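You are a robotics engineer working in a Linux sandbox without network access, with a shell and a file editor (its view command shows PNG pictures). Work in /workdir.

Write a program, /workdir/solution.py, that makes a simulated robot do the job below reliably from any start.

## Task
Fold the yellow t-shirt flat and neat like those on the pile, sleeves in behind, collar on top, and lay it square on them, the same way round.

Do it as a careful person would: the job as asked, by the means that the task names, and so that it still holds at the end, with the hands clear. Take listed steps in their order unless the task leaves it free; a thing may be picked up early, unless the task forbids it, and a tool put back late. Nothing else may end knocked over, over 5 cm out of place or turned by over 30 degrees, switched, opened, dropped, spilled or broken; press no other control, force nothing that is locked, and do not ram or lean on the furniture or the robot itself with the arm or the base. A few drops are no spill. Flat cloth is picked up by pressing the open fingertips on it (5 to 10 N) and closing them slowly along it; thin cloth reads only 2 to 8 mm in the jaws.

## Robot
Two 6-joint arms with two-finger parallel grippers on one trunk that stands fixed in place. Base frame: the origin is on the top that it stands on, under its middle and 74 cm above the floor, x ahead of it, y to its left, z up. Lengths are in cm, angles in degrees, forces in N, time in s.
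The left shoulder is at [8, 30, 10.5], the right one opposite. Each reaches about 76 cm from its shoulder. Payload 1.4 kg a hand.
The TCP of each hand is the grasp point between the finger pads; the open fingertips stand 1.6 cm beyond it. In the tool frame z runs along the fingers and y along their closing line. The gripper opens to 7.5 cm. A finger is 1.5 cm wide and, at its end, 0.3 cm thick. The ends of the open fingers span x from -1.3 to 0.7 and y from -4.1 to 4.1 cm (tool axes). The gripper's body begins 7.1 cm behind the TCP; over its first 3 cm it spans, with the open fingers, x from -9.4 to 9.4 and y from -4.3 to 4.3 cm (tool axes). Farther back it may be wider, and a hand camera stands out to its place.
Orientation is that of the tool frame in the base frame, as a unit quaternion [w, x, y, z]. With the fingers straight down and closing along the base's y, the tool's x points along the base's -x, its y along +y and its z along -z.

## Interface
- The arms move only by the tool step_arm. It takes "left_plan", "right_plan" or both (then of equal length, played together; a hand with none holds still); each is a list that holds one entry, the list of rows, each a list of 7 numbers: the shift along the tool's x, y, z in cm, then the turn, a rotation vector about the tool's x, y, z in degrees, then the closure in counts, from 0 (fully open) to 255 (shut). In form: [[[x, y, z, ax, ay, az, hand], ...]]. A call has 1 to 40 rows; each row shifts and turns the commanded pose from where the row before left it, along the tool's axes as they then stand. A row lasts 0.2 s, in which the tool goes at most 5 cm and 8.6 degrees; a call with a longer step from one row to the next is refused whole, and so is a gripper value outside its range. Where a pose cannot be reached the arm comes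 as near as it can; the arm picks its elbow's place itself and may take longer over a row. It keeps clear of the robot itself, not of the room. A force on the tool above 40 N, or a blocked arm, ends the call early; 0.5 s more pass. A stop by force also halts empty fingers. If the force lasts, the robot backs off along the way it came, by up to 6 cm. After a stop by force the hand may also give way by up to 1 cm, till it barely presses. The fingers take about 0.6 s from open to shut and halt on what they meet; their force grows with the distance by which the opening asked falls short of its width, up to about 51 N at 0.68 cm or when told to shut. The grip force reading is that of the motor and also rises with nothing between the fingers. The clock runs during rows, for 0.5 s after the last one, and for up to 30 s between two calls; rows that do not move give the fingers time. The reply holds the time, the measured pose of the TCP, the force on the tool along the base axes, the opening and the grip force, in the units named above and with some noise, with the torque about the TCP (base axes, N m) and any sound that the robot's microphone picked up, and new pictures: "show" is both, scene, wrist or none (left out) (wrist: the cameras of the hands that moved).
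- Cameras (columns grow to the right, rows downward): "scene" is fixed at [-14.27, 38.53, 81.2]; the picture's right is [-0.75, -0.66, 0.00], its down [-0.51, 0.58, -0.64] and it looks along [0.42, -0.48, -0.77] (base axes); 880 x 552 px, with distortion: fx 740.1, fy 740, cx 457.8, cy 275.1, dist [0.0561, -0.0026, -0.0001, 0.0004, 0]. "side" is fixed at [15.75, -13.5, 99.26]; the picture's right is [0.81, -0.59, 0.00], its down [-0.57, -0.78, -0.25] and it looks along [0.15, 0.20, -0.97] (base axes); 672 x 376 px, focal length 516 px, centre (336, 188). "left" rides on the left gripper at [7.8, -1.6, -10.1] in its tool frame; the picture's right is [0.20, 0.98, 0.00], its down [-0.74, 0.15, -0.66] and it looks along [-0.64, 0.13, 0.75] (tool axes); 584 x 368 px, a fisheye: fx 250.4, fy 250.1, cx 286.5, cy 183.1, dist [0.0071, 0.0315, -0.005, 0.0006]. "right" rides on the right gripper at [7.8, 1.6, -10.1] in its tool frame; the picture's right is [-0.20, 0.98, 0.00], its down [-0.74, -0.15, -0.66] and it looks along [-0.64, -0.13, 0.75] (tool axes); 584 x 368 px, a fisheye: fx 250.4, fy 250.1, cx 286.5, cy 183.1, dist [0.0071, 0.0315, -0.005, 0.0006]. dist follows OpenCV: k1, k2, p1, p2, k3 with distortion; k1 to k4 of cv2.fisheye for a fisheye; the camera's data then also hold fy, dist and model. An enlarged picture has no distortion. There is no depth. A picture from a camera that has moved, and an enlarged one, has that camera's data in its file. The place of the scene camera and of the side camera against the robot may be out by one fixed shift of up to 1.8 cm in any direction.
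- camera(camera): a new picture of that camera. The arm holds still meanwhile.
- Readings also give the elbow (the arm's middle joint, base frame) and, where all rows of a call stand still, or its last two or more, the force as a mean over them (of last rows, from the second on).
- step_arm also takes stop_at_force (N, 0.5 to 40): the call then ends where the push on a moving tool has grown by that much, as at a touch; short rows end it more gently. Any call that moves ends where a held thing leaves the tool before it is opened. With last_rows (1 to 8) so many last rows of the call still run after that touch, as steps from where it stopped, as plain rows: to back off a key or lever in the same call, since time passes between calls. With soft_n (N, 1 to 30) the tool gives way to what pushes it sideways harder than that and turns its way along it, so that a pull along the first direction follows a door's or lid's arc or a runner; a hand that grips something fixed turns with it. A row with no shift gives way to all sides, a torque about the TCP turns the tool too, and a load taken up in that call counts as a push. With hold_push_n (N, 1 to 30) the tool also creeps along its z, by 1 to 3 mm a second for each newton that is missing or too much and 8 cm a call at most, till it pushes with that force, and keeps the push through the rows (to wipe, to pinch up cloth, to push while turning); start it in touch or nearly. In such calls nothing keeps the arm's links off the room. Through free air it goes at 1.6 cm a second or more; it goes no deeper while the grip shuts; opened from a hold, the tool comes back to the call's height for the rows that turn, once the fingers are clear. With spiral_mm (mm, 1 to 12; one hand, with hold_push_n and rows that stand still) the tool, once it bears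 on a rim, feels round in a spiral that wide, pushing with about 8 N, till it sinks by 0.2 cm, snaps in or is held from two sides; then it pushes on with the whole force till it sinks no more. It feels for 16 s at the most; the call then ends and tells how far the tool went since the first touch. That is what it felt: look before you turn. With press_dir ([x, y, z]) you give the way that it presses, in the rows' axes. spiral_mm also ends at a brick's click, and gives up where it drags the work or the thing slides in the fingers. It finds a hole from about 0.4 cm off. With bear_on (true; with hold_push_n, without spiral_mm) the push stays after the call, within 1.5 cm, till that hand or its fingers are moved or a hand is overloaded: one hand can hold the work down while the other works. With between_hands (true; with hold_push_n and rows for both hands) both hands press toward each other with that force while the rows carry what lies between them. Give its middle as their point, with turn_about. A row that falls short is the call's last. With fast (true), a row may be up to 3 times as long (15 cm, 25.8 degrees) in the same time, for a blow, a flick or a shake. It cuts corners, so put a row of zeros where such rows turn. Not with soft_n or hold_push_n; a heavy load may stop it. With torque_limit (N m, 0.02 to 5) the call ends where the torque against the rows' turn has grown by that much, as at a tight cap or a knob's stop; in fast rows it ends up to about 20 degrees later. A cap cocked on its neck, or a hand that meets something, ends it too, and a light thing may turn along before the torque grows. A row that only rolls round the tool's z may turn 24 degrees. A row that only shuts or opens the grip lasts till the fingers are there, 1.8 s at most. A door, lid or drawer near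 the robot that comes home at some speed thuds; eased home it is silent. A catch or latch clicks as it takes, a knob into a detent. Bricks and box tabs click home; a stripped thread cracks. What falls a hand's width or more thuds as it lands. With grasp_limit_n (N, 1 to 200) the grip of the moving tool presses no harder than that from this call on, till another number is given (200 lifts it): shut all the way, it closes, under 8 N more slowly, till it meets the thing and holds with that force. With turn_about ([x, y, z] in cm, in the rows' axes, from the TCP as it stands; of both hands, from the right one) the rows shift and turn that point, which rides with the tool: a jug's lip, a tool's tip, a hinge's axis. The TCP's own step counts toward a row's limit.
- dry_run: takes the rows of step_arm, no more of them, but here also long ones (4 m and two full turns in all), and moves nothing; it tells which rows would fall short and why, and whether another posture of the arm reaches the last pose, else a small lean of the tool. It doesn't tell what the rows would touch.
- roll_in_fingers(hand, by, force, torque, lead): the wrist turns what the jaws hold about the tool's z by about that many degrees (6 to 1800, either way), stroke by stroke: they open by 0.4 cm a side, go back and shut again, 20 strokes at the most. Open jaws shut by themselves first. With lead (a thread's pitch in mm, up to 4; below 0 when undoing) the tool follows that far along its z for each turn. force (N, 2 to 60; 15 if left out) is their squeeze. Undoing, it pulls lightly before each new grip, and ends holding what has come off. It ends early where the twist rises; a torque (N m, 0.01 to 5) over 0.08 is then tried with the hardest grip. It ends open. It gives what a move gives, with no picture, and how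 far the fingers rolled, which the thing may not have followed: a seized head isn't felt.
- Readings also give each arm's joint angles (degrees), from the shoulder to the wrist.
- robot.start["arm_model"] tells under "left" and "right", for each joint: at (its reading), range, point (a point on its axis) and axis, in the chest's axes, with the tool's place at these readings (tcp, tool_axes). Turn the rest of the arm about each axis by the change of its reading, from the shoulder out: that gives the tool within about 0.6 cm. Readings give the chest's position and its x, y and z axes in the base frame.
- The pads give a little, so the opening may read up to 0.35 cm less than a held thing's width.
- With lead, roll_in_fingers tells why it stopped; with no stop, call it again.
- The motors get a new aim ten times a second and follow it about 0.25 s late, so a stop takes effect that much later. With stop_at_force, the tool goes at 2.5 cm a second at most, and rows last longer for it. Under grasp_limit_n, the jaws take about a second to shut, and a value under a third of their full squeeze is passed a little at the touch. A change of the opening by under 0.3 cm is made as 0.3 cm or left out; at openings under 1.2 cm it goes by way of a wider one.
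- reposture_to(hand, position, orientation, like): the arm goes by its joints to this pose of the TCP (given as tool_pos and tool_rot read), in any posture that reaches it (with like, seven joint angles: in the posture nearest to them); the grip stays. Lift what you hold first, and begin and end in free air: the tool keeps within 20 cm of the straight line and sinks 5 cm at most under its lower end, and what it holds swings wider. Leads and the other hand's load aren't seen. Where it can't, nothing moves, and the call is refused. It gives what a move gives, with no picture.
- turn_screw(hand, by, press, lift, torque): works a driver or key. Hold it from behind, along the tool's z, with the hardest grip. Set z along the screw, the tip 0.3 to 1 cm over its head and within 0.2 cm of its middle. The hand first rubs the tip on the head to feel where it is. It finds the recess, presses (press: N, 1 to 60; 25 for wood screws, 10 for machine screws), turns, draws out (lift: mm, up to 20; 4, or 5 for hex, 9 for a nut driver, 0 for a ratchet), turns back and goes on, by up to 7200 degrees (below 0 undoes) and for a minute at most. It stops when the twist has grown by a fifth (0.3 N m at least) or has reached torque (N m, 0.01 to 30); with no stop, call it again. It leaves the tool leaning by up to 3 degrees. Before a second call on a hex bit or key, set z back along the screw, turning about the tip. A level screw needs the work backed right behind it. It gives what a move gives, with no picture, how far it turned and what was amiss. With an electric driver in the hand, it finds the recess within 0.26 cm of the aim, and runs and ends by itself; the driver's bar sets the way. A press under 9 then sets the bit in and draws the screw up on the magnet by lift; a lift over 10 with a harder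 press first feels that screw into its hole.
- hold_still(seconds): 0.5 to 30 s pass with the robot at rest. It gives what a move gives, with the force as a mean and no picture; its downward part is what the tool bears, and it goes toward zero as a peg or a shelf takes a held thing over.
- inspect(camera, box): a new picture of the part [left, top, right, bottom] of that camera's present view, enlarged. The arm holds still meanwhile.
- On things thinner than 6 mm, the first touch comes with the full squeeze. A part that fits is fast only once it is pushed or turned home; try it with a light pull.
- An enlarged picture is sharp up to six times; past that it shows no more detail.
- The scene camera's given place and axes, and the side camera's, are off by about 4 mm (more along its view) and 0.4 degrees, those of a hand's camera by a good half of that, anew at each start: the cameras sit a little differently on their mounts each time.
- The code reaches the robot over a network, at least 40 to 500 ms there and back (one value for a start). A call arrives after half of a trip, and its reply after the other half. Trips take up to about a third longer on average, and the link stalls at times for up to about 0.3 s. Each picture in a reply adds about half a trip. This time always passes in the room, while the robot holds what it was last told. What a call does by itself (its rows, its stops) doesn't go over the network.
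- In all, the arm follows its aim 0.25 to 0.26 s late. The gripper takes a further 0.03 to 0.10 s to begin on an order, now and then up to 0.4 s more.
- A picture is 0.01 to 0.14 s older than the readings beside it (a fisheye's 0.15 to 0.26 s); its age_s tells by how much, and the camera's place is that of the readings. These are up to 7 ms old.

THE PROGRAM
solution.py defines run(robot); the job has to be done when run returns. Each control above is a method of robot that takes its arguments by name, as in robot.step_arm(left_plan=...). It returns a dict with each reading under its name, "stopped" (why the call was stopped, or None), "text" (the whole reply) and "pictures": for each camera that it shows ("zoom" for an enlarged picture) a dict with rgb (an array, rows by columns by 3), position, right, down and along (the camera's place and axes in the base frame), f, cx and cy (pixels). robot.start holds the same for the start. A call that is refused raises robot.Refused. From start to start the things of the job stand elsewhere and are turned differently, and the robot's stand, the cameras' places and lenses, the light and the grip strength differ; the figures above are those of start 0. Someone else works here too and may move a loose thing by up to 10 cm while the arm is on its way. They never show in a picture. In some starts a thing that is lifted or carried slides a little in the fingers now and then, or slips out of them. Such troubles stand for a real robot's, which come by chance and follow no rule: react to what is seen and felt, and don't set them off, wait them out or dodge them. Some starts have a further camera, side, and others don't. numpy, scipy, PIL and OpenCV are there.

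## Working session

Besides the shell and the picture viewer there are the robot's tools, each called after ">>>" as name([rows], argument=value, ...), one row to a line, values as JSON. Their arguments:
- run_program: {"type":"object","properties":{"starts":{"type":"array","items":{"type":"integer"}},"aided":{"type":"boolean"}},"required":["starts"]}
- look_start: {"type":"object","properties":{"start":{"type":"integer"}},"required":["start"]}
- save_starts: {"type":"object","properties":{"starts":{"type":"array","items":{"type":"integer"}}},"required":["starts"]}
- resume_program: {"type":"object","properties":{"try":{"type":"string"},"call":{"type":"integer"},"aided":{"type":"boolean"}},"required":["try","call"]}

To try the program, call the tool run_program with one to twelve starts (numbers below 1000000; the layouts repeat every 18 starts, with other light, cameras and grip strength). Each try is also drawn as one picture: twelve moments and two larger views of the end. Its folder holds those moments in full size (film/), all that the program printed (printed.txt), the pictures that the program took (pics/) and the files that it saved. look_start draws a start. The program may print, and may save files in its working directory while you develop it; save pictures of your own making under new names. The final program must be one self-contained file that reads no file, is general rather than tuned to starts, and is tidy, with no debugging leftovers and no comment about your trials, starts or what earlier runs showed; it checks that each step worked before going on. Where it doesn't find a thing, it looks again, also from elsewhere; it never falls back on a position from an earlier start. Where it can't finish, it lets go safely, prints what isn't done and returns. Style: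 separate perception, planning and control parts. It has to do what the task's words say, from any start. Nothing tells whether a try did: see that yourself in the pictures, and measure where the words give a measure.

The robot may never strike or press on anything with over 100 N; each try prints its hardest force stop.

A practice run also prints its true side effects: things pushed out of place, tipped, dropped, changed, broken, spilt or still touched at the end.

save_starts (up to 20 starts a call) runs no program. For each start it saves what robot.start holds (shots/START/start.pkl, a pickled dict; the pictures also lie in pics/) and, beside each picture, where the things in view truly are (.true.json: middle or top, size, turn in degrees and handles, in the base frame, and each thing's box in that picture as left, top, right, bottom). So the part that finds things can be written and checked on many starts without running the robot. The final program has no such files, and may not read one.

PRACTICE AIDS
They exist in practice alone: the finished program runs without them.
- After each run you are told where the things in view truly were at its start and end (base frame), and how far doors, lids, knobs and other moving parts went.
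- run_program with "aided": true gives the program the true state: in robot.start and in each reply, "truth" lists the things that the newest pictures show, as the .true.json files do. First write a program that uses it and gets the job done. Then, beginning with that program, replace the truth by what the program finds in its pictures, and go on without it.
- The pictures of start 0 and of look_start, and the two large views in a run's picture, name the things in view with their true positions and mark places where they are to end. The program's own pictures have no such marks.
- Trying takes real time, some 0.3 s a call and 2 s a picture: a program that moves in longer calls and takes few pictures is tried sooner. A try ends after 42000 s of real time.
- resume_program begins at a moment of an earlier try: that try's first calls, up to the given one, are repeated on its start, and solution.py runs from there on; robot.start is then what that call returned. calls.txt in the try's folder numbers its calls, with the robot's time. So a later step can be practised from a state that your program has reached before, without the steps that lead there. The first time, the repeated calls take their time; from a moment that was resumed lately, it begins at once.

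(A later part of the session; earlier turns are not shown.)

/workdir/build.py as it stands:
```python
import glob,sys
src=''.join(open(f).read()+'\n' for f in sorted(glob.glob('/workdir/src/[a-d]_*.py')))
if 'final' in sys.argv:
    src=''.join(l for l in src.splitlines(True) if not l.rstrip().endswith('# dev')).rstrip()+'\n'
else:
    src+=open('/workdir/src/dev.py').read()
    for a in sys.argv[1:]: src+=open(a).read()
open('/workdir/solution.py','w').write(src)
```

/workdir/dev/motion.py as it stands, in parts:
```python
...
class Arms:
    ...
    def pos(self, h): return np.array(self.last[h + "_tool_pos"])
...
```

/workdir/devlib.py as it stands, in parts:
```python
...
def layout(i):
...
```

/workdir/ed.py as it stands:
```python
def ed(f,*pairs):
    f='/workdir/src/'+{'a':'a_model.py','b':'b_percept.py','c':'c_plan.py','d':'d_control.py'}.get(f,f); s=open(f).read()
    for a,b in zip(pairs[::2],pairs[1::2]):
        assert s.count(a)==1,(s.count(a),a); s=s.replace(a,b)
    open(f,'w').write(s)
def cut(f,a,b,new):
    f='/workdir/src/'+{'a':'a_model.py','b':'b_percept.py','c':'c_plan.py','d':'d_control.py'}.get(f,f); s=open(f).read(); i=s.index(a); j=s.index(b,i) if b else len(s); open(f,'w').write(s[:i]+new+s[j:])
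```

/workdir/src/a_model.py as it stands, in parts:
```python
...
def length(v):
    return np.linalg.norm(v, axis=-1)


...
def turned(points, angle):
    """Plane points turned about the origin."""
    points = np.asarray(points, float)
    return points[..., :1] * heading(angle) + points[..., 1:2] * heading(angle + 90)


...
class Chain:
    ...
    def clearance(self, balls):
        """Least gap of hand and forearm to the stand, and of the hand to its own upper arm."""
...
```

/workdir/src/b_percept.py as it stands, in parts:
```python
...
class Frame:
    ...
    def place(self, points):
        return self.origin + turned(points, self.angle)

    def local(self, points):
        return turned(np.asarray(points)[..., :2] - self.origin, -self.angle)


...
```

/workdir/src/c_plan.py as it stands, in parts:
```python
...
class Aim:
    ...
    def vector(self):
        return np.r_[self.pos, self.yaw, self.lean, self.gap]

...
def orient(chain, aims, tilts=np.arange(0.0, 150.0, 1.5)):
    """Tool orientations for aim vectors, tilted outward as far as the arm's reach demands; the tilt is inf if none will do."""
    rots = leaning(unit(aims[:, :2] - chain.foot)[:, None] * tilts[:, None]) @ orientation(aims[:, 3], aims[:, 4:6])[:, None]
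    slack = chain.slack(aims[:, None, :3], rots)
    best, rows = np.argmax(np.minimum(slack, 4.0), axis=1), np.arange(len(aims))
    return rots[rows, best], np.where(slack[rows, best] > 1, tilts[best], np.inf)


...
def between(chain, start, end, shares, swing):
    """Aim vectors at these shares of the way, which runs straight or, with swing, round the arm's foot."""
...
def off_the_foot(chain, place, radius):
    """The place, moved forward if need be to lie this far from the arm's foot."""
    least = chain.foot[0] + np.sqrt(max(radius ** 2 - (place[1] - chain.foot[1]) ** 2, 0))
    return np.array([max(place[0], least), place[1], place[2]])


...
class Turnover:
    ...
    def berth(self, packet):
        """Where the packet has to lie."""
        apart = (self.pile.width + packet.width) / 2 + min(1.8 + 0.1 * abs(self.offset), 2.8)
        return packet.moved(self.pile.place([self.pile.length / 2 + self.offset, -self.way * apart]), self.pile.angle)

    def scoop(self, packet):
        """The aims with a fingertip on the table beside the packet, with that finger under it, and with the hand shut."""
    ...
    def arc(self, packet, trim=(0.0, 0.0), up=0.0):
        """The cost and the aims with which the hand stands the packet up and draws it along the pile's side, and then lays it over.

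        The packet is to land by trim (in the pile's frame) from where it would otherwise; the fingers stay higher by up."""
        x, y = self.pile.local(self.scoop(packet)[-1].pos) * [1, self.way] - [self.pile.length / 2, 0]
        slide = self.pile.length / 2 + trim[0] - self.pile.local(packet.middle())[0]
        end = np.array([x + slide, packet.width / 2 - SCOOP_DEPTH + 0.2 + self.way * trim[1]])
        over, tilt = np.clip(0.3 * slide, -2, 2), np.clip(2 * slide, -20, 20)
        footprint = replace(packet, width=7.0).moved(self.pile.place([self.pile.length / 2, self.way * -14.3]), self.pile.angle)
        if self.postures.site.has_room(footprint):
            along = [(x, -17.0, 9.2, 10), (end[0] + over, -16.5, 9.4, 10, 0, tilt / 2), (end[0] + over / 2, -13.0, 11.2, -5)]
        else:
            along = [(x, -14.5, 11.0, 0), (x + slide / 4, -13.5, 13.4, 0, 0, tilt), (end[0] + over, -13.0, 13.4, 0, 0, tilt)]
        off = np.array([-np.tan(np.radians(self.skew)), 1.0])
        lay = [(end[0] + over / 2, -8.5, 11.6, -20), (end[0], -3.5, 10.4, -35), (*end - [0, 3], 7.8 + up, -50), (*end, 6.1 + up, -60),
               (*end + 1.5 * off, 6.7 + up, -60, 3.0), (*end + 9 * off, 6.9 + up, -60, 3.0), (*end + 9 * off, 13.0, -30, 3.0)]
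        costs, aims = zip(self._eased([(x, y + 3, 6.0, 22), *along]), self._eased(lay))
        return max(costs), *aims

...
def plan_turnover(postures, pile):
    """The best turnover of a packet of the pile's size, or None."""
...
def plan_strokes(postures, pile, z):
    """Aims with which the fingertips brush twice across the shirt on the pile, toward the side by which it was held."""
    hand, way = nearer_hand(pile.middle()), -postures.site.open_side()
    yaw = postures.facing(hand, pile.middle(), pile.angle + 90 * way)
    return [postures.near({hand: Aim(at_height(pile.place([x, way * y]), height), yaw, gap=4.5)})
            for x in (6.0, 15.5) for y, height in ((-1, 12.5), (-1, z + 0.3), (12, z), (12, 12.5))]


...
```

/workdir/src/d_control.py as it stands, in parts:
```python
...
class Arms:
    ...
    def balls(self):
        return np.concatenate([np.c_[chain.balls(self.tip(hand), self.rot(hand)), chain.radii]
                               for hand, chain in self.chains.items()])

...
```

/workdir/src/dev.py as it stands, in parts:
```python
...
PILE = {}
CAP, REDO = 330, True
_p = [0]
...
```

```bash
cd /workdir && sed -n 60,90p fake.py | cut -c1-220; f=$(ls -t $(find . -name log.txt -newer solution.py) | head -1); grep -E "STEP|TROUBLE|^== |NOTE" $f | cut -c1-110 | head -70
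```

```text
        elif sc!='heap':
            im=pic['rgb'].copy(); v=m.View(pic); rng=np.random.default_rng(s.i*100+s.k)
            poly=lambda P,c: cv2.fillPoly(im,[np.rint(v.project(m.at_height(P,0))*16).astype(np.int32)],c,shift=4)
            poly([[10,-33],[44,-33],[44,30],[10,30],[10,19],[6.5,19],[6.5,-19],[10,-19]],(80,120,170))
            if sc.endswith('.npz'):
                z=np.load(sc); H,W=im.shape[:2]; P=v.on_plane(np.moveaxis(np.indices((H,W))[::-1],0,-1).astype(float),0.4); im=m.on_grid(z['rgb'],P)
            else:
                if sc in('up','down'): a=(90 if s.i%2 else -90)+rng.uniform(-25,25); c=np.array([28,-3])+rng.uniform(-2,2,2)
                else:
                    if not hasattr(s,'pose'): s.pose=np.array([24,-2.])+rng.uniform(-1,1,2),(90 if s.i%2 else -90)+rng.uniform(-3,3)
                    c,a=s.pose
                T=lambda P: c+m.turned(np.array(P)-m.OPEN.middle,a); P=m.OPEN.points.copy()
                if sc=='first': g=np.sign(a); P[:,1]=g*np.minimum(g*P[:,1],9.5)
                if sc in('strip','pack'): P[:,1]=np.clip(P[:,1],-9.5,9.5)
                if sc=='pack': P[:,0]=np.minimum(P[:,0],22)
                if sc!='piled': poly(T(P),(210,170,40))
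                if sc=='up': poly(T([[12,0],[20,4],[20,-4]]),(220,220,220))
            pic['rgb']=im
        return dict(pictures={camera:pic},text='',stopped=None,truth=s.start['truth'])
    def inspect(s,camera,box): return dict(s.s,pictures={'zoom':s.camera(camera)['pictures'][camera]})
if __name__=='__main__':
    sp=importlib.util.spec_from_file_location('solution','/workdir/solution.py'); m=importlib.util.module_from_spec(sp); sys.modules['solution']=m; sp.loader.exec_module(m)
    d=f'/workdir/tmp/fake_start{sys.argv[1]}'; os.makedirs(d,exist_ok=True); os.chdir(d)
    try: m.run(Fake(int(sys.argv[1]),m,sys.argv[2].split(',')))
    except Done: print('scenarios used up')
STEP survey 0.0
== s01 pile 60 0.87 [0.1 0.2] -0.3 []
== s02 pile 63 0.96 [0.  0.2] -0.2 []
NOTE relocate 0.72 1.1
== s03 pile [-0.  0.] 0.0 []
NOTE correction [ 0.6  0.3  0.1  0.1 -0.3 -0.2]
STEP open_up 8.8
== s04 corner None A260 P0 w0 t9 [(array([27.7, 16.4]), 30, np.float64(6.0))]
STEP open_up 20.0
== s05 fold 78 A1387 P31 w0 t20 [(array([ 26.2, -20.5]), 202, 4.2), (array([12.6, 12.6]), 202, 4.2)]
STEP open_up 34.8
== s06 fold 57 A1127 P0 w2 t35 [(array([ 33.6, -18.6]), 180, 4.2), (array([33.7, 17.2]), 180, 4.2)]
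STEP open_up 49.4
== s07 corner None A797 P0 w4 t49 [(array([31.9, 18.4]), 46, np.float64(5.0)), (array([ 14.5, -20.9]), 211, np
STEP open_up 66.4
== s08 corner None A398 P0 w5 t66 [(array([32. , -2.4]), 48, np.float64(5.0)), (array([ 18.4, -23.3]), 81, np.
STEP open_up 85.6
== s09 corner None A212 P0 w6 t91 [(array([ 5. , 47.5]), 155, 6.0)]
TROUBLE a hand holds no cloth
STEP open_up 98.0
== s10 corner None A212 P0 w6 t104 [(array([ 5. , 47.5]), 155, 6.0)]
TROUBLE a hand holds no cloth
STEP open_up 110.4
== s11 corner None A212 P0 w6 t116 [(array([ 5. , 47.5]), 155, 6.0)]
TROUBLE a hand holds no cloth
STEP open_up 122.8
== s12 corner None A212 P0 w6 t128 [(array([ 5. , 47.5]), 155, 6.0)]
TROUBLE a hand holds no cloth
STEP open_up 135.2
== s13 corner None A212 P0 w6 t141 [(array([ 5. , 47.5]), 155, 6.0)]
TROUBLE a hand holds no cloth
STEP open_up 147.6
== s14 corner None A212 P0 w6 t153 [(array([ 5. , 47.5]), 155, 6.0)]
TROUBLE a hand holds no cloth
STEP open_up 160.0
== s15 corner None A212 P0 w6 t166 [(array([ 5. , 47.5]), 155, 6.0)]
TROUBLE a hand holds no cloth
STEP open_up 172.4
== s16 corner None A212 P0 w6 t178 [(array([ 5. , 47.5]), 155, 6.0)]
TROUBLE a hand holds no cloth
STEP open_up 184.8
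== s17 corner None A212 P0 w6 t190 [(array([ 5. , 47.5]), 155, 6.0)]
TROUBLE a hand holds no cloth
STEP open_up 197.2
== s18 corner None A212 P0 w6 t203 [(array([ 5. , 47.5]), 155, 6.0)]
TROUBLE a hand holds no cloth
STEP open_up 209.6
== s19 corner None A212 P0 w6 t215 [(array([ 5. , 47.5]), 155, 6.0)]
TROUBLE a hand holds no cloth
STEP open_up 222.0
== s20 corner None A212 P0 w6 t228 [(array([ 5. , 47.5]), 155, 6.0)]
TROUBLE a hand holds no cloth
STEP open_up 234.4
== s21 corner None A212 P0 w6 t240 [(array([ 5. , 47.5]), 155, 6.0)]
TROUBLE a hand holds no cloth
STEP open_up 246.8
== s22 corner None A212 P0 w6 t252 [(array([ 5. , 47.5]), 155, 6.0)]
TROUBLE a hand holds no cloth
STEP open_up 259.2
== s23 corner None A212 P0 w6 t265 [(array([ 5. , 47.5]), 155, 6.0)]
TROUBLE a hand holds no cloth
STEP open_up 271.6
== s24 corner None A212 P0 w6 t277 [(array([ 5. , 47.5]), 155, 6.0)]
TROUBLE a hand holds no cloth
STEP open_up 284.0
== s25 corner None A212 P0 w6 t290 [(array([ 5. , 47.5]), 155, 6.0)]
TROUBLE a hand holds no cloth
STEP open_up 296.4
== s26 corner None A212 P0 w6 t302 [(array([ 5. , 47.5]), 155, 6.0)]
TROUBLE a hand holds no cloth
```

```bash
cd /workdir && (python fake.py 8 heap,up,first,strip,pack,piled 2>&1 | tail -8) & cd /workdir; python fake.py 9 heap,up,first,strip,pack,piled 2>&1 | tail -8; wait; grep -E "STEP|TROUBLE" tmp/fake_start{8,9}/log.txt | cut -c14-110 | tr '\n' ';'
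```

```text
shove left [17. 12. -0.] [15. 16.  0.] -6
shove right [ 18. -15.  -0.] [ 13. -11.  -0.] -6
shove left [25. 16. -0.] [28. 10. -0.] 26
shove right [ 23. -11.  -0.] [ 38. -15.  -1.] 26
shove right [ 31. -13.  -0.] [ 27. -34.  -0.] 80
shove right [ 29. -32.  -0.] [ 22. -32.   0.] -1
t 109.0 right STAND [ 13. -43.  13.] -1.1
shove left [19. 12. -0.] [16. 11. -0.] 7
shove right [ 18. -15.  -0.] [ 18. -16.  -0.] 7
shove left [26. 11. -0.] [38. 15. -1.] -26
shove right [ 28. -16.  -0.] [ 28. -10.  -0.] -26
t 70.2 right WALL 60.0
shove left [34. 13. -1.] [38. 23. -1.] 97
shove left [40. 23. -1.] [39. 30. -1.] 45
shove left [37. 28. -1.] [37. 31. -1.] 0
t8/log.txt:STEP survey 0.0;t8/log.txt:STEP open_up 9.0;t8/log.txt:STEP open_up 20.2;t8/log.txt:STEP fold_far_side 35.2;t8/log.txt:STEP fold_far_side 42.6;t8/log.txt:STEP fold_hem 53.8;t8/log.txt:STEP fold_hem 61.6;t8/log.txt:STEP check_packet 73.8;t8/log.txt:STEP carry 80.4;t8/log.txt:STEP carry 88.2;t8/log.txt:STEP carry 97.6;t8/log.txt:STEP carry 106.2;t8/log.txt:STEP smooth 128.4;t8/log.txt:STEP check_pile 156.8;t9/log.txt:STEP survey 0.0;t9/log.txt:STEP open_up 10.4;t9/log.txt:STEP open_up 21.6;t9/log.txt:STEP fold_far_side 36.0;t9/log.txt:STEP fold_far_side 43.4;t9/log.txt:STEP fold_hem 54.4;t9/log.txt:STEP fold_hem 62.6;t9/log.txt:STEP check_packet 74.4;t9/log.txt:STEP carry 80.6;t9/log.txt:STEP carry 87.8;t9/log.txt:STEP carry 95.6;t9/log.txt:STEP smooth 118.4;t9/log.txt:STEP check_pile 147.2;
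```

```bash
cd /workdir && cat > tmp/e4.py <<'E'
from ed import *
ed('c','''[(x, -14.5, 11.0, 0), (x + slide / 4, -13.5, 13.4, 0, 0, tilt), (end[0] + over, -13.0, 13.4, 0, 0, tilt)]''',
'''[(x, -14.5, 11.0, 0)] + [(x + share * (slide + over), -13.0, 13.4, 0, 0, tilt) for share in (0.2, 0.6, 1.0)]''')
E
PYTHONPATH=. python tmp/e4.py; cat > tmp/t4.py <<'E'
exec(open('devlib.py').read())
for i in map(int,sys.argv[1:]):
    pile,site,P=layout(i); T=plan_turnover(P,pile)
    b=T.berth(pile); c,a1,a2=T.arc(b); aims=T.scoop(b)[-1:]+a1+a2; ch=P.chains[T.hand]
    print(i,T.roll,T.slant,T.skew,T.offset,round(c))
    aims+=[s[T.hand] for s in plan_strokes(P,pile,6.0)]
    for a,n in zip(aims,aims[1:]):
        v=between(ch,a.vector(),n.vector(),np.linspace(0,1,7),False); R,t=orient(ch,v)
        print('  ',pile.local(n.pos),n.pos[2].round(1),'yaw',round(n.yaw),'lean',turned(n.lean,-pile.angle),'tilt',t.max(),'clear',ch.clearance(ch.balls(v[:,:3],R)).min().round(1))
E
python tmp/t4.py 7 9
```

```text
7 1 45 0 19.5 12
   [ 29.9 -22.6] 6.0 yaw -25 lean [ 0. 37.] tilt 0.0 clear 4.1
   [ 29.9 -14.5] 11.0 yaw -25 lean [0. 0.] tilt 0.0 clear 2.4
   [ 25.6 -13. ] 13.4 yaw -27 lean [-20.1  -9.6] tilt 22.5 clear 4.1
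   [17. -9.] 13.4 yaw -27 lean [-20.1  -9.6] tilt 30.0 clear 3.9
   [ 8.4 -9. ] 13.4 yaw -22 lean [-20.2  14.4] tilt inf clear 1.8
   [ 9.5 -8.5] 11.6 yaw -25 lean [0. 5.] tilt 6.0 clear 2.4
   [10.5 -3.5] 10.4 yaw -25 lean [ 0. -5.] tilt 0.0 clear 3.9
   [10.5  1. ] 7.8 yaw -25 lean [ -0. -20.] tilt 3.0 clear 8.6
   [10.5  4. ] 6.1 yaw -25 lean [ -0. -20.] tilt 3.0 clear 12.7
   [10.4  5.6] 6.7 yaw -25 lean [ -0. -20.] tilt 3.0 clear 14.4
   [10.4 13.1] 6.9 yaw -25 lean [ -0. -10.] tilt 3.0 clear 15.1
   [10.4 13.1] 13.0 yaw -25 lean [0. 0.] tilt 0.0 clear 16.0
   [ 6. -1.] 12.5 yaw 65 lean [0. 0.] tilt 0.0 clear 5.7
   [ 6. -1.] 6.3 yaw 65 lean [0. 0.] tilt 0.0 clear 5.4
   [ 6. 12.] 6.0 yaw 65 lean [0. 0.] tilt 0.0 clear 5.4
   [ 6. 12.] 12.5 yaw 65 lean [0. 0.] tilt 1.5 clear 9.1
   [15.5 -1. ] 12.5 yaw 65 lean [0. 0.] tilt 1.5 clear 5.8
   [15.5 -1. ] 6.3 yaw 65 lean [0. 0.] tilt 0.0 clear 5.3
   [15.5 12. ] 6.0 yaw 65 lean [0. 0.] tilt 0.0 clear 5.3
   [15.5 12. ] 12.5 yaw 65 lean [0. 0.] tilt 1.5 clear 9.5
9 -1 45 0 -18.0 7
   [ -7.6 -22.6] 6.0 yaw 5 lean [ 0. 67.] tilt 4.5 clear 3.9
   [ -7.6 -14.5] 11.0 yaw 5 lean [0. 0.] tilt 4.5 clear 2.3
   [ -3.6 -13. ] 13.4 yaw 4 lean [20.   4.8] tilt 12.0 clear 4.8
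   [  4.4 -11. ] 13.4 yaw 3 lean [20.1  9.6] tilt 12.0 clear 4.0
   [ 12.4 -10. ] 13.4 yaw 2 lean [20.2 14.4] tilt 9.0 clear 4.3
   [11.4 -8.5] 11.6 yaw 5 lean [0. 0.] tilt 0.0 clear 4.9
   [10.4 -3.5] 10.4 yaw 5 lean [ -0. -10.] tilt 0.0 clear 6.6
   [10.4  1. ] 7.8 yaw 5 lean [ -0. -15.] tilt 0.0 clear 11.6
   [10.4  4. ] 6.1 yaw 5 lean [ -0. -20.] tilt 3.0 clear 14.6
   [10.4  5.5] 6.7 yaw 5 lean [ -0. -15.] tilt 3.0 clear 16.2
   [10.5 13. ] 6.9 yaw 5 lean [-0. -5.] tilt 0.0 clear 16.2
   [10.5 13. ] 13.0 yaw 5 lean [0. 5.] tilt 0.0 clear 16.1
   [ 6. -1.] 12.5 yaw -85 lean [-0.  0.] tilt 0.0 clear 7.7
   [ 6. -1.] 6.3 yaw -85 lean [-0.  0.] tilt 0.0 clear 7.7
   [ 6. 12.] 6.0 yaw -85 lean [-0.  0.] tilt 0.0 clear 8.1
   [ 6. 12.] 12.5 yaw -85 lean [-0.  0.] tilt 4.5 clear 10.7
   [12.9 -0.8] 12.5 yaw -85 lean [-0.  0.] tilt 4.5 clear 6.7
   [12.9 -0.8] 6.3 yaw -85 lean [-0.  0.] tilt 0.0 clear 6.6
   [14.  12.1] 6.0 yaw -85 lean [-0.  0.] tilt 0.0 clear 7.0
   [14.  12.1] 12.5 yaw -85 lean [-0.  0.] tilt 4.5 clear 9.8
```

```bash
cd /workdir && cat > tmp/e5.py <<'E'
from ed import *
ed('c','''    return np.array([max(place[0], least), place[1], place[2]])''','''    return np.array([least, *place[1:]]) if length(place[:2] - chain.foot) < radius else place''',
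'-13.0, 13.4, 0, 0, tilt)','-13.0, 13.0, 0, 0, tilt)')
E
PYTHONPATH=. python tmp/e5.py; sed -i 's/^CAP, REDO = 330, True/CAP, REDO = 300, False/' src/dev.py; python tmp/t4.py 7 | head -8; python build.py; python fake.py 9 heap,up,first,strip,pack,piled 2>&1 | grep -v shove
```

```text
7 1 45 0 19.5 12
   [ 29.9 -22.6] 6.0 yaw -25 lean [ 0. 37.] tilt 0.0 clear 4.1
   [ 29.9 -14.5] 11.0 yaw -25 lean [0. 0.] tilt 0.0 clear 2.4
   [ 25.6 -13. ] 13.0 yaw -27 lean [-20.1  -9.6] tilt 21.0 clear 4.1
   [17. -9.] 13.0 yaw -26 lean [-20.   -4.8] tilt 24.0 clear 3.7
   [ 8.4 -9. ] 13.0 yaw -22 lean [-20.2  14.4] tilt 31.5 clear 1.5
   [ 9.5 -8.5] 11.6 yaw -25 lean [0. 5.] tilt 3.0 clear 2.4
   [10.5 -3.5] 10.4 yaw -25 lean [ 0. -5.] tilt 0.0 clear 3.9
```

>>> run_program(starts=[92,93,94,95,97,102,103,104,106,107,115,117], aided=true)

```text
start 92: the program ran to its end; ended at 288 s after 152 calls; force stops 0; side effects: none; picture: runs/041_start92/film.png
truly, at the start (base frame, cm): yellow t-shirt middle [18.4, 9.7, 3.6], its own corners (two of the hem, then the upper outer ends) [[18.7, 10.7, 2.4], [17.9, 11.1, 0.1], [18.0, 4.9, 0.1], [13.1, 18.4, 0.1]], the middle of its top edge [11.4, 8.7, 0.5], 18% lying open; folded teal t-shirt middle [22.6, 55.8, 3.1], turned 79.0 degrees; folded red t-shirt middle [22.9, 57.0, 1.0], turned 76.0 degrees
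truly, at the end (base frame, cm): yellow t-shirt middle [24.8, 62.5, 4.8], its own corners (two of the hem, then the upper outer ends) [[14.9, 56.3, 5.0], [16.9, 68.8, 5.0], [21.8, 59.5, 6.1], [22.3, 65.8, 5.4]], the middle of its top edge [14.5, 67.3, 6.1], 24% lying open; folded teal t-shirt middle [22.8, 56.8, 3.1], turned 78.0 degrees; folded red t-shirt middle [23.0, 57.1, 1.0], turned 76.0 degrees
Not done: the shirt lies on the pile, but not neat and square.

start 93: the program ran to its end; ended at 355 s after 171 calls; force stops 0; side effects: none; picture: runs/041_start93/film.png
truly, at the start (base frame, cm): yellow t-shirt middle [21.1, 12.8, 3.6], its own corners (two of the hem, then the upper outer ends) [[21.9, 13.4, 2.4], [21.5, 14.2, 0.1], [18.1, 9.0, 0.1], [21.6, 23.0, 0.1]], the middle of its top edge [14.7, 15.9, 0.5], 18% lying open; folded teal t-shirt middle [25.7, 53.1, 3.1], turned 115.0 degrees; folded red t-shirt middle [25.5, 54.1, 1.0], turned 113.0 degrees
truly, at the end (base frame, cm): yellow t-shirt middle [23.0, 59.2, 4.7], its own corners (two of the hem, then the upper outer ends) [[21.6, 45.9, 4.6], [13.8, 56.9, 5.3], [23.2, 52.4, 4.8], [18.6, 60.3, 6.0]], the middle of its top edge [12.7, 55.7, 3.8], 25% lying open; folded teal t-shirt middle [25.5, 53.5, 3.1], turned 115.0 degrees; folded red t-shirt middle [25.5, 54.1, 1.0], turned 113.0 degrees
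Not done: cap.

start 94: the program ran to its end; ended at 321 s after 151 calls; force stops 0; side effects: none; picture: runs/041_start94/film.png
truly, at the start (base frame, cm): yellow t-shirt middle [22.9, 13.6, 3.6], its own corners (two of the hem, then the upper outer ends) [[23.3, 14.5, 2.4], [22.6, 15.0, 0.1], [22.1, 8.8, 0.1], [18.4, 22.8, 0.1]], the middle of its top edge [15.8, 13.2, 0.5], 18% lying open; folded teal t-shirt middle [29.6, 41.6, 3.1], turned 61.0 degrees; folded red t-shirt middle [30.3, 41.8, 1.0], turned 59.0 degrees
truly, at the end (base frame, cm): yellow t-shirt middle [27.1, -2.9, 2.1], its own corners (two of the hem, then the upper outer ends) [[46.5, 6.9, 0.2], [30.6, 15.3, 3.1], [32.2, -13.8, 0.1], [19.8, -13.8, 2.6]], the middle of its top edge [25.1, -17.1, 0.6], 33% lying open; folded teal t-shirt middle [29.6, 41.6, 3.1], turned 61.0 degrees; folded red t-shirt middle [30.3, 41.8, 1.0], turned 59.0 degrees; sun cap middle [-8.0, 59.0, 4.7], turned 160.0 degrees
Not done: cap.

start 95: the program ran to its end; ended at 304 s after 146 calls; force stops 0; side effects: none; picture: runs/041_start95/film.png
truly, at the start (base frame, cm): yellow t-shirt middle [18.6, 6.3, 3.6], its own corners (two of the hem, then the upper outer ends) [[19.3, 7.0, 2.4], [18.8, 7.7, 0.1], [16.2, 2.1, 0.1], [17.6, 16.4, 0.1]], the middle of its top edge [11.9, 8.4, 0.5], 18% lying open; folded teal t-shirt middle [18.0, 56.5, 3.1], turned 82.0 degrees; folded red t-shirt middle [18.3, 57.9, 1.0], turned 79.0 degrees
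truly, at the end (base frame, cm): yellow t-shirt middle [21.1, 0.8, 0.5], its own corners (two of the hem, then the upper outer ends) [[12.3, 23.7, 0.8], [32.1, 21.2, 0.2], [41.1, -9.6, 0.2], [21.7, -9.0, 0.8]], the middle of its top edge [18.1, -18.9, 0.2], 74% lying open; folded teal t-shirt middle [18.0, 56.5, 3.1], turned 82.0 degrees; folded red t-shirt middle [18.3, 57.9, 1.0], turned 79.0 degrees
Not done: cap.

start 97: the program ran to its end; ended at 306 s after 160 calls; force stops 0; side effects: none; picture: runs/041_start97/film.png
truly, at the start (base frame, cm): yellow t-shirt middle [19.2, 14.5, 3.6], its own corners (two of the hem, then the upper outer ends) [[19.7, 15.4, 2.4], [19.1, 16.0, 0.1], [17.9, 9.9, 0.1], [15.8, 24.2, 0.1]], the middle of its top edge [12.2, 15.0, 0.5], 18% lying open; folded teal t-shirt middle [14.0, 50.5, 3.1], turned 65.0 degrees; folded red t-shirt middle [14.6, 50.7, 1.0], turned 63.0 degrees
truly, at the end (base frame, cm): yellow t-shirt middle [26.3, 5.5, 0.6], its own corners (two of the hem, then the upper outer ends) [[14.6, -18.3, 0.5], [37.4, -14.7, 0.2], [44.1, 19.4, 0.5], [28.2, 13.0, 1.5]], the middle of its top edge [22.0, 24.8, 0.2], 73% lying open; folded teal t-shirt middle [14.0, 50.5, 3.1], turned 65.0 degrees; folded red t-shirt middle [14.6, 50.7, 1.0], turned 63.0 degrees
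Not done: cap.

start 102: the program ran to its end; ended at 252 s after 138 calls; force stops 0; side effects: none; picture: runs/041_start102/film.png
truly, at the start (base frame, cm): yellow t-shirt middle [22.8, 16.3, 3.6], its own corners (two of the hem, then the upper outer ends) [[23.2, 17.3, 2.4], [22.5, 17.8, 0.1], [21.8, 11.6, 0.1], [18.5, 25.6, 0.1]], the middle of its top edge [15.7, 16.2, 0.5], 18% lying open; folded teal t-shirt middle [17.7, 57.3, 3.1], turned 99.0 degrees; folded red t-shirt middle [17.4, 57.5, 1.0], turned 96.0 degrees
truly, at the end (base frame, cm): yellow t-shirt middle [16.9, 70.2, 3.4], its own corners (two of the hem, then the upper outer ends) [[12.8, 59.1, 4.8], [8.6, 70.7, 2.0], [14.6, 64.8, 5.1], [12.7, 71.8, 2.2]], the middle of its top edge [6.7, 72.0, 0.7], 22% lying open; folded teal t-shirt middle [17.6, 57.3, 3.1], turned 99.0 degrees; folded red t-shirt middle [17.4, 57.5, 1.0], turned 96.0 degrees
Not done: cap.

start 103: the program ran to its end; ended at 272 s after 137 calls; force stops 0; side effects: none; picture: runs/041_start103/film.png
truly, at the start (base frame, cm): yellow t-shirt middle [25.9, 9.7, 3.6], its own corners (two of the hem, then the upper outer ends) [[26.0, 10.7, 2.4], [25.2, 11.0, 0.1], [26.3, 4.9, 0.1], [19.2, 17.5, 0.1]], the middle of its top edge [19.1, 7.6, 0.5], 18% lying open; folded teal t-shirt middle [30.0, 35.5, 3.1], turned 110.0 degrees; folded red t-shirt middle [29.7, 36.1, 1.0], turned 107.0 degrees
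truly, at the end (base frame, cm): yellow t-shirt middle [28.8, 42.3, 4.3], its own corners (two of the hem, then the upper outer ends) [[19.1, 33.2, 4.7], [19.5, 40.4, 5.3], [28.3, 36.4, 5.1], [25.4, 45.4, 4.8]], the middle of its top edge [19.0, 38.4, 5.0], 25% lying open; folded teal t-shirt middle [30.0, 35.5, 3.1], turned 110.0 degrees; folded red t-shirt middle [29.7, 36.1, 1.0], turned 107.0 degrees; sun cap middle [-8.0, 59.0, 4.7], turned 160.0 degrees
Not done: cap.

start 104: the program ran to its end; ended at 301 s after 134 calls; force stops 0; side effects: none; picture: runs/041_start104/film.png
truly, at the start (base frame, cm): yellow t-shirt middle [27.5, 13.2, 3.6], its own corners (two of the hem, then the upper outer ends) [[28.0, 14.1, 2.4], [27.3, 14.7, 0.1], [26.5, 8.5, 0.1], [23.6, 22.6, 0.1]], the middle of its top edge [20.5, 13.3, 0.5], 18% lying open; folded teal t-shirt middle [21.2, 49.9, 3.1], turned 103.0 degrees; folded red t-shirt middle [21.0, 50.1, 1.0], turned 101.0 degrees
truly, at the end (base frame, cm): yellow t-shirt middle [20.6, 54.2, 5.2], its own corners (two of the hem, then the upper outer ends) [[15.6, 40.3, 4.3], [10.6, 56.2, 5.0], [17.2, 50.2, 4.7], [16.9, 57.3, 5.8]], the middle of its top edge [8.7, 56.8, 4.3], 30% lying open; folded teal t-shirt middle [20.4, 52.1, 3.1], turned 102.0 degrees; folded red t-shirt middle [20.8, 50.7, 1.0], turned 100.0 degrees
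Not done: cap.

start 106: the program ran to its end; ended at 315 s after 159 calls; force stops 0; side effects: none; picture: runs/041_start106/film.png
truly, at the start (base frame, cm): yellow t-shirt middle [25.1, 10.5, 3.6], its own corners (two of the hem, then the upper outer ends) [[25.4, 11.5, 2.4], [24.7, 12.0, 0.1], [24.5, 5.7, 0.1], [20.2, 19.5, 0.1]], the middle of its top edge [18.0, 9.9, 0.5], 18% lying open; folded teal t-shirt middle [28.2, 37.3, 3.1], turned 85.0 degrees; folded red t-shirt middle [28.4, 38.6, 1.0], turned 82.0 degrees
truly, at the end (base frame, cm): yellow t-shirt middle [30.7, 40.7, 5.1], its own corners (two of the hem, then the upper outer ends) [[20.5, 34.1, 4.7], [21.9, 46.6, 5.0], [27.7, 34.9, 5.0], [28.2, 43.2, 5.4]], the middle of its top edge [19.5, 44.3, 4.3], 28% lying open; folded teal t-shirt middle [28.2, 37.3, 3.1], turned 85.0 degrees; folded red t-shirt middle [28.4, 38.6, 1.0], turned 82.0 degrees; sun cap middle [-8.0, 59.0, 4.7], turned 160.0 degrees
Not done: cap.

start 107: the program ran to its end; ended at 324 s after 131 calls; force stops 0; side effects: none; picture: runs/041_start107/film.png
truly, at the start (base frame, cm): yellow t-shirt middle [16.6, 7.1, 3.6], its own corners (two of the hem, then the upper outer ends) [[17.3, 7.8, 2.4], [16.8, 8.6, 0.1], [14.1, 3.0, 0.1], [15.8, 17.3, 0.1]], the middle of its top edge [9.9, 9.4, 0.5], 18% lying open; folded teal t-shirt middle [24.7, 54.4, 3.1], turned 112.0 degrees; folded red t-shirt middle [24.5, 55.1, 1.0], turned 109.0 degrees
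truly, at the end (base frame, cm): yellow t-shirt middle [26.3, -1.4, 0.5], its own corners (two of the hem, then the upper outer ends) [[16.0, 23.0, 0.8], [41.1, 19.0, 0.2], [46.1, -14.8, 0.0], [28.1, -9.0, 0.7]], the middle of its top edge [21.6, -20.7, 0.2], 80% lying open; folded teal t-shirt middle [24.7, 54.4, 3.1], turned 112.0 degrees; folded red t-shirt middle [24.5, 55.1, 1.0], turned 109.0 degrees
Not done: cap.

start 115: the program ran to its end; ended at 302 s after 166 calls; force stops 0; side effects: none; picture: runs/041_start115/film.png
truly, at the start (base frame, cm): yellow t-shirt middle [19.2, 14.5, 3.6], its own corners (two of the hem, then the upper outer ends) [[19.7, 15.4, 2.4], [19.1, 16.0, 0.1], [17.9, 9.9, 0.1], [15.8, 24.2, 0.1]], the middle of its top edge [12.2, 15.0, 0.5], 18% lying open; folded teal t-shirt middle [14.0, 50.5, 3.1], turned 65.0 degrees; folded red t-shirt middle [14.6, 50.7, 1.0], turned 63.0 degrees
truly, at the end (base frame, cm): yellow t-shirt middle [20.5, 59.5, 3.9], its own corners (two of the hem, then the upper outer ends) [[8.9, 49.1, 5.5], [12.3, 65.4, 3.8], [15.7, 57.5, 4.7], [18.0, 62.5, 4.0]], the middle of its top edge [10.8, 66.3, 3.7], 25% lying open; folded teal t-shirt middle [13.9, 50.6, 3.1], turned 64.0 degrees; folded red t-shirt middle [14.6, 50.7, 1.0], turned 63.0 degrees
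Not done: cap.

start 117: the program ran to its end; ended at 309 s after 158 calls; force stops 0; side effects: none; picture: runs/041_start117/film.png
truly, at the start (base frame, cm): yellow t-shirt middle [20.6, -13.6, 3.6], its own corners (two of the hem, then the upper outer ends) [[19.7, -14.2, 2.4], [20.0, -15.0, 0.1], [23.8, -10.1, 0.1], [19.3, -23.8, 0.1]], the middle of its top edge [26.7, -17.2, 0.5], 18% lying open; sun cap middle [43.0, -64.0, 4.7], turned -20.0 degrees; folded teal t-shirt middle [7.5, -55.1, 3.1], turned -85.0 degrees; folded red t-shirt middle [7.7, -55.7, 1.0], turned -88.0 degrees
truly, at the end (base frame, cm): yellow t-shirt middle [29.9, 3.4, 2.0], its own corners (two of the hem, then the upper outer ends) [[24.4, -9.7, 0.6], [22.8, -1.3, 1.2], [27.8, 24.6, 0.1], [34.8, -14.9, 0.4]], the middle of its top edge [36.4, 2.2, 0.2], 32% lying open; sun cap middle [43.0, -64.0, 4.7], turned -20.0 degrees; folded teal t-shirt middle [7.5, -55.1, 3.1], turned -85.0 degrees; folded red t-shirt middle [7.7, -55.7, 1.0], turned -88.0 degrees
Not done: cap.
```

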